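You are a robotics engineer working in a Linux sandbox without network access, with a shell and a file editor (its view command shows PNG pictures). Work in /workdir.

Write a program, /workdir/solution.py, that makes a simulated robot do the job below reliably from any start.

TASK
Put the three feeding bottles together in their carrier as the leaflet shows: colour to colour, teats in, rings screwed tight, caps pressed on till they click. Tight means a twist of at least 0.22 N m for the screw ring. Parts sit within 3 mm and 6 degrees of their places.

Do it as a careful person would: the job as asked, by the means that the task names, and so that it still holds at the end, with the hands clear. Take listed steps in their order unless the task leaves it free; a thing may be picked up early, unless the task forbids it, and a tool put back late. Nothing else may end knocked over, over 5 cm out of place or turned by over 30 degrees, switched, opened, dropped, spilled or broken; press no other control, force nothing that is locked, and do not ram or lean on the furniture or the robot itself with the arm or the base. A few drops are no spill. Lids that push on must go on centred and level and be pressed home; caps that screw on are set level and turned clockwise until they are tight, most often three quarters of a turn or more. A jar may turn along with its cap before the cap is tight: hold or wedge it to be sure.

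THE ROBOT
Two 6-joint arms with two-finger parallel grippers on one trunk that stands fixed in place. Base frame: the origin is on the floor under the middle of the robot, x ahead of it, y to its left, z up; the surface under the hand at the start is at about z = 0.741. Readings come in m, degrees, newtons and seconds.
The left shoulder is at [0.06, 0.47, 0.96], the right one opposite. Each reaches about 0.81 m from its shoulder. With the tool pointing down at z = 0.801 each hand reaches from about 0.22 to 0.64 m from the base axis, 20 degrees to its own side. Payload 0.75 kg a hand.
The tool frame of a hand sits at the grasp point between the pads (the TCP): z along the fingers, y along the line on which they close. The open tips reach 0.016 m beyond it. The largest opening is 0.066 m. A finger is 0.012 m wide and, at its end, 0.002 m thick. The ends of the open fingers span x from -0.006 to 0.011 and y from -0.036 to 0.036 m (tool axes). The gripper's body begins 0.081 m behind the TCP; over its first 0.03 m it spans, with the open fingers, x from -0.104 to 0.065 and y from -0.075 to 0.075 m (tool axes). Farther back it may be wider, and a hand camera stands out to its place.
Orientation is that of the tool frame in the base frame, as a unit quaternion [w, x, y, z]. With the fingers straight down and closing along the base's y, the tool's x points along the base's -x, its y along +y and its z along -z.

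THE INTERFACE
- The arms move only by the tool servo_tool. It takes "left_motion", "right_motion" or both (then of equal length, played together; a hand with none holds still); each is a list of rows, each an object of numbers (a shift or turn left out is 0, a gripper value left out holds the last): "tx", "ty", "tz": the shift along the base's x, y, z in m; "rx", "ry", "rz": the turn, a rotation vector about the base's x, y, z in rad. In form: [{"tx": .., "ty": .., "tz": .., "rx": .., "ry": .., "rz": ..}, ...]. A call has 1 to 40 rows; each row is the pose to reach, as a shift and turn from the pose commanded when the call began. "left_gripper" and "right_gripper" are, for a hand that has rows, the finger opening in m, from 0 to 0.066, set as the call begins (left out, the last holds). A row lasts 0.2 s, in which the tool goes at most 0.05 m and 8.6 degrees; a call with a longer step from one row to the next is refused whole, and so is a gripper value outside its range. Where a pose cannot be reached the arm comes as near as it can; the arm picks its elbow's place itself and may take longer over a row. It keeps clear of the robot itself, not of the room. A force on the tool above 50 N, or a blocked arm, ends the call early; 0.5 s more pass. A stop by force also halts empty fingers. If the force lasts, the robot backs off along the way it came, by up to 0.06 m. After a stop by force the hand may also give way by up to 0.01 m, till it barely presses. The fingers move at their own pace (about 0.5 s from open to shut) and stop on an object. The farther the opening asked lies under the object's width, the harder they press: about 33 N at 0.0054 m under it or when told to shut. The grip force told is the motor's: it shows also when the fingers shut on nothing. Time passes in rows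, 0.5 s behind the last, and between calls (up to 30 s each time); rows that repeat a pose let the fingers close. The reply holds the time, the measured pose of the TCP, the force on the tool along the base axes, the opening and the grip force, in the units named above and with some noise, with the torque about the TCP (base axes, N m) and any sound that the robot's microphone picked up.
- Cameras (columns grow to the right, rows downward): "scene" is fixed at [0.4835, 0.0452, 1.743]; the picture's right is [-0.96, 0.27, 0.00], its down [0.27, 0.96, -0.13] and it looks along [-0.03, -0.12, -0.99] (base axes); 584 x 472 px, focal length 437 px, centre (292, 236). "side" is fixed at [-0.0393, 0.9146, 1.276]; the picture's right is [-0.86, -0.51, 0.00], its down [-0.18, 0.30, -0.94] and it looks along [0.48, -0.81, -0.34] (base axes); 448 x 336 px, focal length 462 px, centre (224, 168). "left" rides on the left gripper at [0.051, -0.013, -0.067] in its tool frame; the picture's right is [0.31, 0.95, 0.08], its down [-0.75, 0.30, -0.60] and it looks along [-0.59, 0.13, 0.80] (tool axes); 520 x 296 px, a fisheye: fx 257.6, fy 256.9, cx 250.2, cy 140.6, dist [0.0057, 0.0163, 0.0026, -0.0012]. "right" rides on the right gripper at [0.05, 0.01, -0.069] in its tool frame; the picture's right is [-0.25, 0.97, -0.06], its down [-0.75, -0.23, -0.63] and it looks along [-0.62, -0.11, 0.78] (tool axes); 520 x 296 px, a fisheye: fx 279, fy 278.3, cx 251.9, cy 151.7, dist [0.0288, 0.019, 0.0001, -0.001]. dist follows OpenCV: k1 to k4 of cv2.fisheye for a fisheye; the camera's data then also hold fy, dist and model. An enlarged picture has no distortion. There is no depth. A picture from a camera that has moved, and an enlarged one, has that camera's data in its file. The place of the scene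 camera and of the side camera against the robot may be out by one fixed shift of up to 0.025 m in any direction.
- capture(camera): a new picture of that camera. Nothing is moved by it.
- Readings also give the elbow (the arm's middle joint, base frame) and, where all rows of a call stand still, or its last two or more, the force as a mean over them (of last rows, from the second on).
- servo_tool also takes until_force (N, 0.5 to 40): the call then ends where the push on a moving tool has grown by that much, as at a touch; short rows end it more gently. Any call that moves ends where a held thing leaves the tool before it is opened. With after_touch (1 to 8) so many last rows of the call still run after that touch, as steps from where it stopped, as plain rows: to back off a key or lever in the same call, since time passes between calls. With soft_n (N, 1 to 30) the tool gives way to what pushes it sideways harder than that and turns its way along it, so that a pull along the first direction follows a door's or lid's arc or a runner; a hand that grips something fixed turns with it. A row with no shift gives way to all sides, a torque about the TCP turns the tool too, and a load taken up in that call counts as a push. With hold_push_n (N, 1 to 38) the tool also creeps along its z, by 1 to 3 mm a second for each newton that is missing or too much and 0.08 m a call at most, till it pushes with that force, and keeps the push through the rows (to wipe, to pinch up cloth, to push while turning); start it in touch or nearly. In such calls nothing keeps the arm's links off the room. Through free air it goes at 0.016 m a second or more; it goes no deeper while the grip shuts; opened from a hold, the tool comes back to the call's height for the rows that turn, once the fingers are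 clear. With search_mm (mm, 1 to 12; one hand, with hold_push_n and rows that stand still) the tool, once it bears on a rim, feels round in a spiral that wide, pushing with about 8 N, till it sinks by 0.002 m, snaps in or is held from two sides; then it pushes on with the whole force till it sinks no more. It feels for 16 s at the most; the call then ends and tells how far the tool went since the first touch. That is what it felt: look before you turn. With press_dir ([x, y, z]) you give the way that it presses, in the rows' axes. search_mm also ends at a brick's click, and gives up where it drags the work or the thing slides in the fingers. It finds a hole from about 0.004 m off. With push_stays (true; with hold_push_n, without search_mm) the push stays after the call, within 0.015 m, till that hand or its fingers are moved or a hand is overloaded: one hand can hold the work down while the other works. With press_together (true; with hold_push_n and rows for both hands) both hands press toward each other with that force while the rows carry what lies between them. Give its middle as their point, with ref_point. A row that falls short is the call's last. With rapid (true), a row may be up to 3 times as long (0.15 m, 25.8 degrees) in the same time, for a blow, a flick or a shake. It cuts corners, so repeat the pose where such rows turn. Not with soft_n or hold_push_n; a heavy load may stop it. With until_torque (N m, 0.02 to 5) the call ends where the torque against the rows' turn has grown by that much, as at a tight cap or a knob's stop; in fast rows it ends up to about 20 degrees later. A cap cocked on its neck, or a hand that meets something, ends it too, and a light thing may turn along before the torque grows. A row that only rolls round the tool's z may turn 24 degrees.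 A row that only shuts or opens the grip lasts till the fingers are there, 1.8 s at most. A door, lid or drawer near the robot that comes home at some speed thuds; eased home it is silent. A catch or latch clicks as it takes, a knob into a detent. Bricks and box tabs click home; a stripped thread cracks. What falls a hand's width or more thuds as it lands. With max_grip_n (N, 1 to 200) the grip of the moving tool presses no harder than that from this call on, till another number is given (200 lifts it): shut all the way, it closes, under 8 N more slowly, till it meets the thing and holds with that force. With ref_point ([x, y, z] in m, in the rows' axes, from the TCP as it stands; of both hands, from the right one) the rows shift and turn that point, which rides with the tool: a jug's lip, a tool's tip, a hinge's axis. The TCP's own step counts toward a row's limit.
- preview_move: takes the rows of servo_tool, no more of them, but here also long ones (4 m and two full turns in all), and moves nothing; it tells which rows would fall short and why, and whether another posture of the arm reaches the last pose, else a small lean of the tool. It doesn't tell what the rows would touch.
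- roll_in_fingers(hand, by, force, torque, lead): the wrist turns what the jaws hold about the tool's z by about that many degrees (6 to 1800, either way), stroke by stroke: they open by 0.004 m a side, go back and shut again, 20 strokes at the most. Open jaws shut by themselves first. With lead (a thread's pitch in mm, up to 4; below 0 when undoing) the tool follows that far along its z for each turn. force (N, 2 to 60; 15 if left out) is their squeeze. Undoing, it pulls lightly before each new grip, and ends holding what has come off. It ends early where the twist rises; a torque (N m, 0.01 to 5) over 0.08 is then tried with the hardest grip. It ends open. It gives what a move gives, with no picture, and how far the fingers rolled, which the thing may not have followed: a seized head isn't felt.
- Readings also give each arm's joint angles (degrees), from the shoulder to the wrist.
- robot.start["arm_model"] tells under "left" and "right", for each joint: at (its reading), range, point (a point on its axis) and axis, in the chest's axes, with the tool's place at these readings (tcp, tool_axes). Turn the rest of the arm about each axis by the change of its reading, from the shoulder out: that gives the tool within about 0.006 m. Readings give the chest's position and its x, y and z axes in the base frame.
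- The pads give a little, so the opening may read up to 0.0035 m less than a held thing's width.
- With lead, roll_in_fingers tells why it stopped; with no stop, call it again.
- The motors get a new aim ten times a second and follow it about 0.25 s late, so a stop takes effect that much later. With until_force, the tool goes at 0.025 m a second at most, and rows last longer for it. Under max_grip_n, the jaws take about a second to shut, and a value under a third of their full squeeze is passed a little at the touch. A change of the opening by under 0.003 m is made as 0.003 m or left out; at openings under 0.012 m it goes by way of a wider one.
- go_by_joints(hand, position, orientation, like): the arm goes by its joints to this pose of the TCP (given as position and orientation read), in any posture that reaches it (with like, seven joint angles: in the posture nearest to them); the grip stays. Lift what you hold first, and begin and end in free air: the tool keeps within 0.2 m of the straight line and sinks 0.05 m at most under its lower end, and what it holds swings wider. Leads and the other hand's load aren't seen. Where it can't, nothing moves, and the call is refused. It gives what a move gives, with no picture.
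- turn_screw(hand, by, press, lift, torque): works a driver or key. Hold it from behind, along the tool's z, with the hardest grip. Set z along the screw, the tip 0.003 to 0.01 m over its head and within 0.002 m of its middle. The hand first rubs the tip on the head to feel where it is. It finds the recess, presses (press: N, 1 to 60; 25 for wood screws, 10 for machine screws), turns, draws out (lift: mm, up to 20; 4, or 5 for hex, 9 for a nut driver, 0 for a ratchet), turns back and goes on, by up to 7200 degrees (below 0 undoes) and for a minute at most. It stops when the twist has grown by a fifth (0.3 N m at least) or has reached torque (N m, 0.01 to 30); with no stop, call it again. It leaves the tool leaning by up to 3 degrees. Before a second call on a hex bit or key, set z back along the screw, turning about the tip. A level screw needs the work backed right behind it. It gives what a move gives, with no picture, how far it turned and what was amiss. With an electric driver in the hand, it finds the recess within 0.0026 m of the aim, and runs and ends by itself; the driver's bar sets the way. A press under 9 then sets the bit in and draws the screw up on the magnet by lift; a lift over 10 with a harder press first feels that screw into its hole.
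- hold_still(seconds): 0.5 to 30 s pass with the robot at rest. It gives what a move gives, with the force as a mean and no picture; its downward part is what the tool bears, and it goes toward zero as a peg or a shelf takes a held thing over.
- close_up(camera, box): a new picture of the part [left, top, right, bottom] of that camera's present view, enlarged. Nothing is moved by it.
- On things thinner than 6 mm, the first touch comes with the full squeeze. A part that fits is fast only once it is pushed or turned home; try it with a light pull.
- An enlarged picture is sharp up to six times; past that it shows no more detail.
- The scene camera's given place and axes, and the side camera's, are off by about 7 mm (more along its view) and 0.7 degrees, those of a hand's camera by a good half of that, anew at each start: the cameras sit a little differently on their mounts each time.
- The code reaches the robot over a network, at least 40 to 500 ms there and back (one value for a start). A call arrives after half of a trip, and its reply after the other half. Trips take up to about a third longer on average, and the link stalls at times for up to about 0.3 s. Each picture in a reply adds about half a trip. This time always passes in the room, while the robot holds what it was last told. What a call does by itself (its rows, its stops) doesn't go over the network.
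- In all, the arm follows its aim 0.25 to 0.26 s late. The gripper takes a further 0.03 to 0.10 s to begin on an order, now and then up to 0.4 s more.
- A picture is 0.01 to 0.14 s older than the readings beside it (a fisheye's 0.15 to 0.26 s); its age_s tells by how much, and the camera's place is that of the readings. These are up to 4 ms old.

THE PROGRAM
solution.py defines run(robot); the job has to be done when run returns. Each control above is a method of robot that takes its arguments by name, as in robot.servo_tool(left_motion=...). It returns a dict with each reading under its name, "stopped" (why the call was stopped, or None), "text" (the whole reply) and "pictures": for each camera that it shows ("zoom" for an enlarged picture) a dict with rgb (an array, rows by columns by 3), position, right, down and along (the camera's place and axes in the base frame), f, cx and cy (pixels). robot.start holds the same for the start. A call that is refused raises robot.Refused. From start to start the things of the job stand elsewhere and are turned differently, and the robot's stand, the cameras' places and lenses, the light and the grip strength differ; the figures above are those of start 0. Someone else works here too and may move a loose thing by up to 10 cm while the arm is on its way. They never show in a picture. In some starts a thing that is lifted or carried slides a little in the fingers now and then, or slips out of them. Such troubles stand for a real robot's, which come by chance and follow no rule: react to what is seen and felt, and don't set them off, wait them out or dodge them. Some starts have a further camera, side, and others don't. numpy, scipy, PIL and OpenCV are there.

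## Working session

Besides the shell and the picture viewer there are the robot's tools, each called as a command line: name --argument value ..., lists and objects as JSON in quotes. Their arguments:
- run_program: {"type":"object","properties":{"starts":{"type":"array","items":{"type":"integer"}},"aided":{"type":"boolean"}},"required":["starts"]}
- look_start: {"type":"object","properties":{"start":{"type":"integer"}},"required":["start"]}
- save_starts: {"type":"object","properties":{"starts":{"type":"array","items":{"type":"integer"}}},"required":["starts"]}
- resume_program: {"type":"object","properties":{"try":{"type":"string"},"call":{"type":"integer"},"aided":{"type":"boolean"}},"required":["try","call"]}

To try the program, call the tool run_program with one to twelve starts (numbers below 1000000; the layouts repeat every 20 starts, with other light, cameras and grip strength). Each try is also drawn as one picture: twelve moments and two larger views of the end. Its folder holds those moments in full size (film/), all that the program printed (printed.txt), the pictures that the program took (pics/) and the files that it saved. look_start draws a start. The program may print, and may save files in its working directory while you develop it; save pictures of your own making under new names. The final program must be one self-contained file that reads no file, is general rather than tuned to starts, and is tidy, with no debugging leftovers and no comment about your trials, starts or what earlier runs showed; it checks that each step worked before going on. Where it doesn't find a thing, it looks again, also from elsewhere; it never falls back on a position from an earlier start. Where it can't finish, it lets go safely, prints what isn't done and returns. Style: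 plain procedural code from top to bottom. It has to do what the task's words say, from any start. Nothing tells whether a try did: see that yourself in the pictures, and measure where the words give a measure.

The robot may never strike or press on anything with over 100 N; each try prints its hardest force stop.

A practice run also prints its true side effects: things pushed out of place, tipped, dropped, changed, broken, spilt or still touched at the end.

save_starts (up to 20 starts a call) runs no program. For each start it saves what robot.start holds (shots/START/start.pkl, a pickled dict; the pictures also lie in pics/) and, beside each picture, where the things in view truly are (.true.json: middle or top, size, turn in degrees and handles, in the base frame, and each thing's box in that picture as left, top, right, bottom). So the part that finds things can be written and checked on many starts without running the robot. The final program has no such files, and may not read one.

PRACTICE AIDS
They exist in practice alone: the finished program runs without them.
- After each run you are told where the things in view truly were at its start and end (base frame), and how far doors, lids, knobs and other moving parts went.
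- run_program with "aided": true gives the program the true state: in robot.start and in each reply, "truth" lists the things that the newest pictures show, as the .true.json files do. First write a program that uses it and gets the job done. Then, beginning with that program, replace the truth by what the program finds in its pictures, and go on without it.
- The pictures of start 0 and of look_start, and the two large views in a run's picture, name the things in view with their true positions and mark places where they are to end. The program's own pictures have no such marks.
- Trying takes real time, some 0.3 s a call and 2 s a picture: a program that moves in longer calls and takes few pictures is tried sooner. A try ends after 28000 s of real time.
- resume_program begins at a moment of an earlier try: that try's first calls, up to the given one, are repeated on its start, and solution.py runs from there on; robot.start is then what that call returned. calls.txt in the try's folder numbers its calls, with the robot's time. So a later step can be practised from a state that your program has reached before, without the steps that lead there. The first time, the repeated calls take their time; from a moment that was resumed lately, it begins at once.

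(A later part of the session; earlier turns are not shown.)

View /workdir/v/a.png

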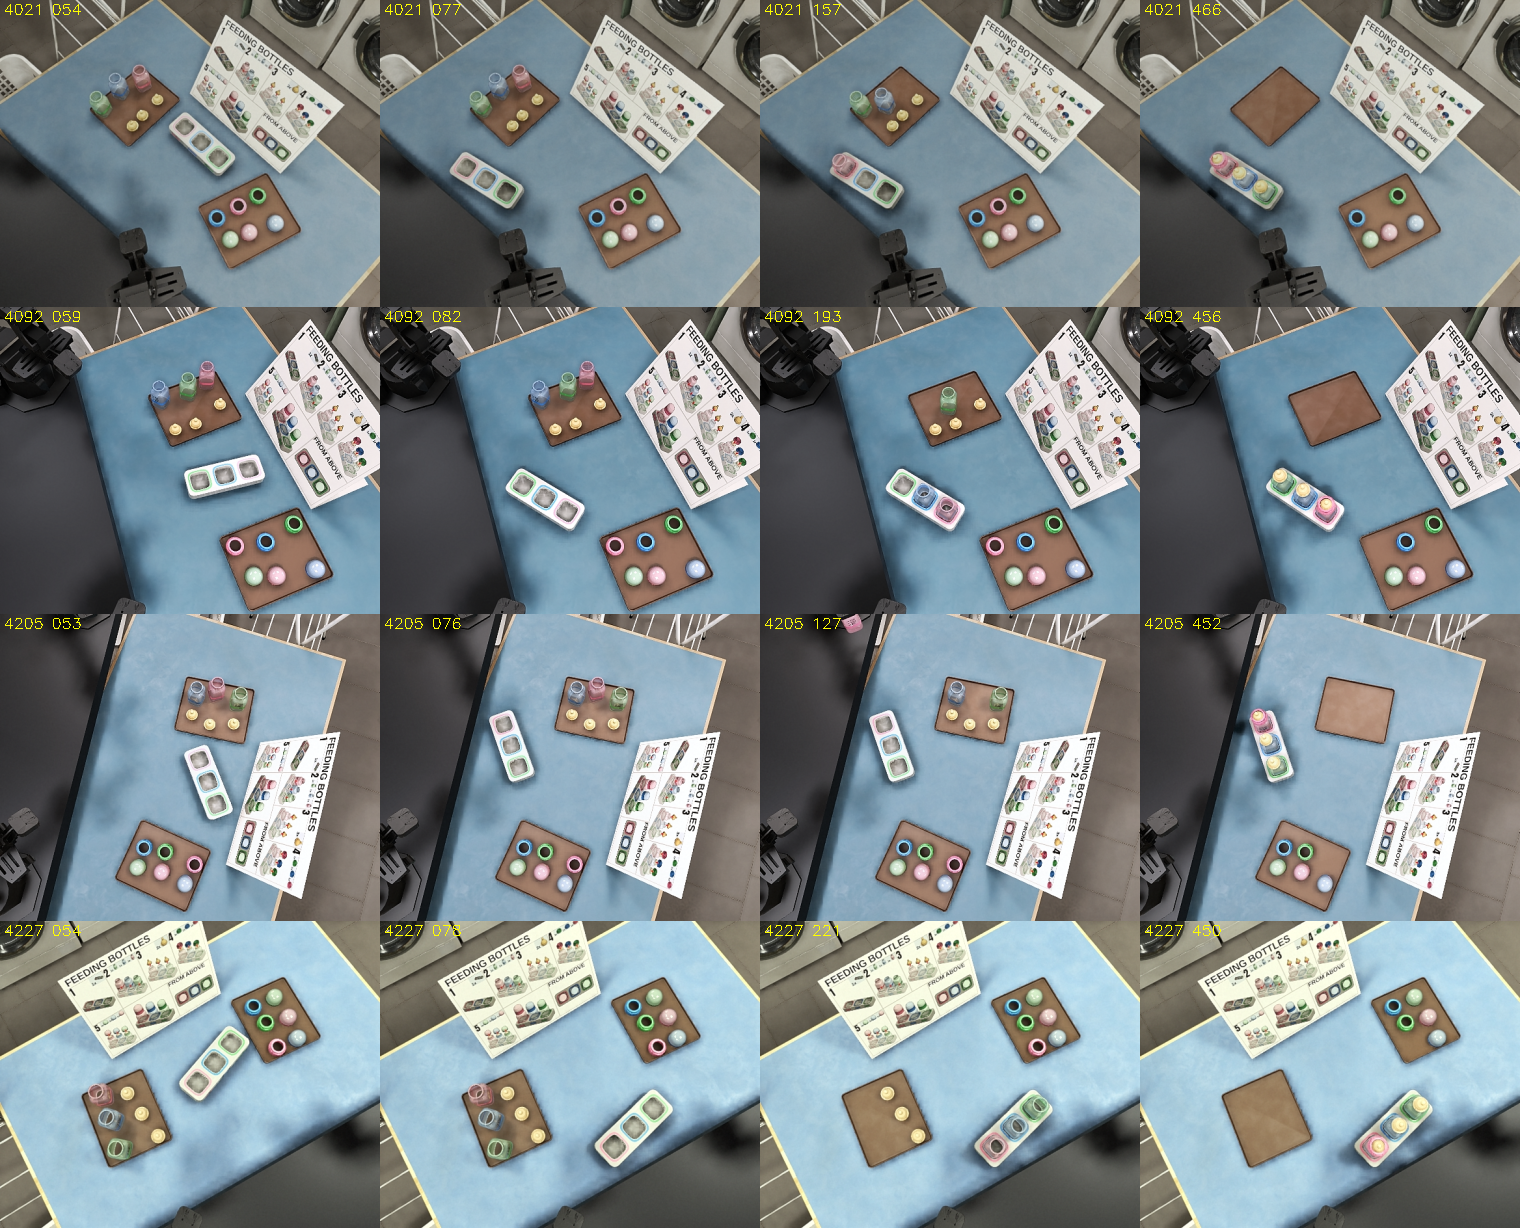

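run_program --starts '[4276]'

```text
start 4276: the program ran to its end; ended at 1322 s after 714 calls; force stops 0; side effects: none; picture: runs/071_start4276/film.png
truly, at the start (base frame, m): bottle carrier middle [0.415, -0.419, 0.757], turned 130.0 degrees; feeding bottle middle [0.528, -0.135, 0.792], turned 86.0 degrees; bottle teat middle [0.461, -0.243, 0.764], turned 116.0 degrees; feeding bottle middle [0.573, -0.207, 0.792], turned -61.0 degrees; bottle teat middle [0.526, -0.287, 0.764], turned -35.0 degrees; feeding bottle middle [0.664, -0.258, 0.792], turned -16.0 degrees; bottle teat middle [0.586, -0.314, 0.764], turned -81.0 degrees; screw ring middle [0.286, -0.579, 0.753], turned -118.0 degrees; teat cap middle [0.148, -0.622, 0.762], turned -22.0 degrees; screw ring middle [0.226, -0.555, 0.753], turned 153.0 degrees; teat cap middle [0.219, -0.682, 0.762], turned -75.0 degrees; screw ring middle [0.315, -0.657, 0.753], turned -168.0 degrees; teat cap middle [0.29, -0.719, 0.762], turned 107.0 degrees; ring drying tray middle [0.253, -0.631, 0.744], turned -135.0 degrees; bottle drying tray middle [0.566, -0.237, 0.744], turned -124.0 degrees; leaflet middle [0.605, -0.608, 0.871], turned -131.0 degrees
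truly, at the end (base frame, m): bottle carrier middle [0.414, -0.418, 0.757], turned 127.0 degrees; feeding bottle middle [0.463, -0.483, 0.797], turned 35.0 degrees; bottle teat middle [0.463, -0.483, 0.863], turned 71.0 degrees; feeding bottle middle [0.415, -0.418, 0.797], turned -145.0 degrees; bottle teat middle [0.415, -0.418, 0.863], turned -48.0 degrees; feeding bottle middle [0.366, -0.353, 0.797], turned -55.0 degrees; bottle teat middle [0.365, -0.354, 0.863], turned -71.0 degrees; screw ring middle [0.463, -0.483, 0.848], turned -82.0 degrees; teat cap middle [0.463, -0.483, 0.873], turned 48.0 degrees; screw ring middle [0.415, -0.418, 0.848], turned 165.0 degrees; teat cap middle [0.415, -0.418, 0.873], turned 4.0 degrees; screw ring middle [0.366, -0.353, 0.848], turned -96.0 degrees; teat cap middle [0.366, -0.353, 0.873], turned 144.0 degrees; ring drying tray middle [0.258, -0.635, 0.744], turned -135.0 degrees
All three bottles are put together.
```

View /workdir/runs/071_start4276/film.png

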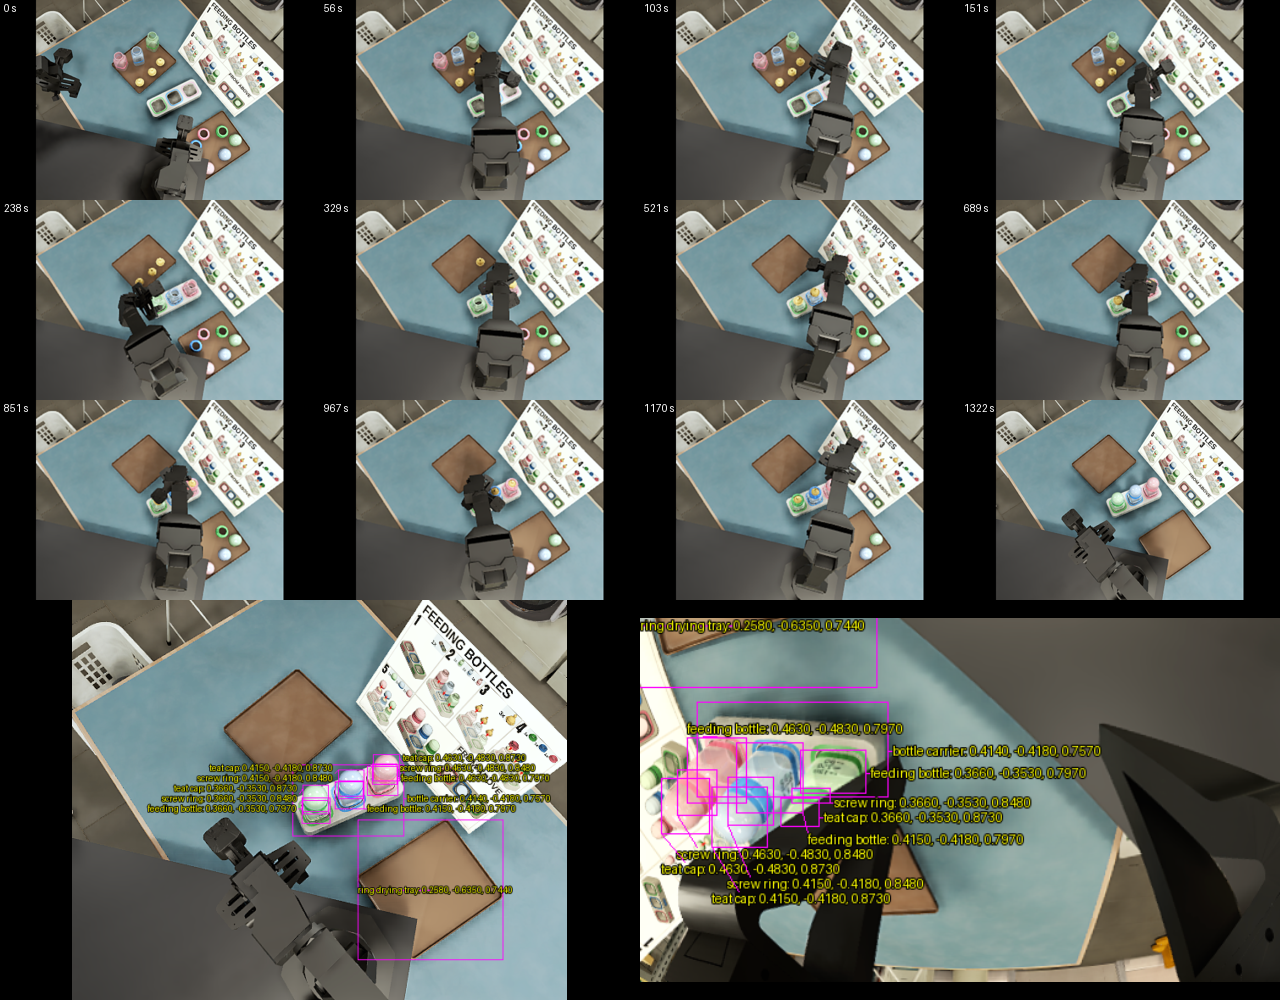

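```bash
cd /workdir; cmp solution.py runs/071_start4276/solution.py && echo same; cat runs/071_start4276/printed.txt
```

```text
same
All three bottles are put together.
```

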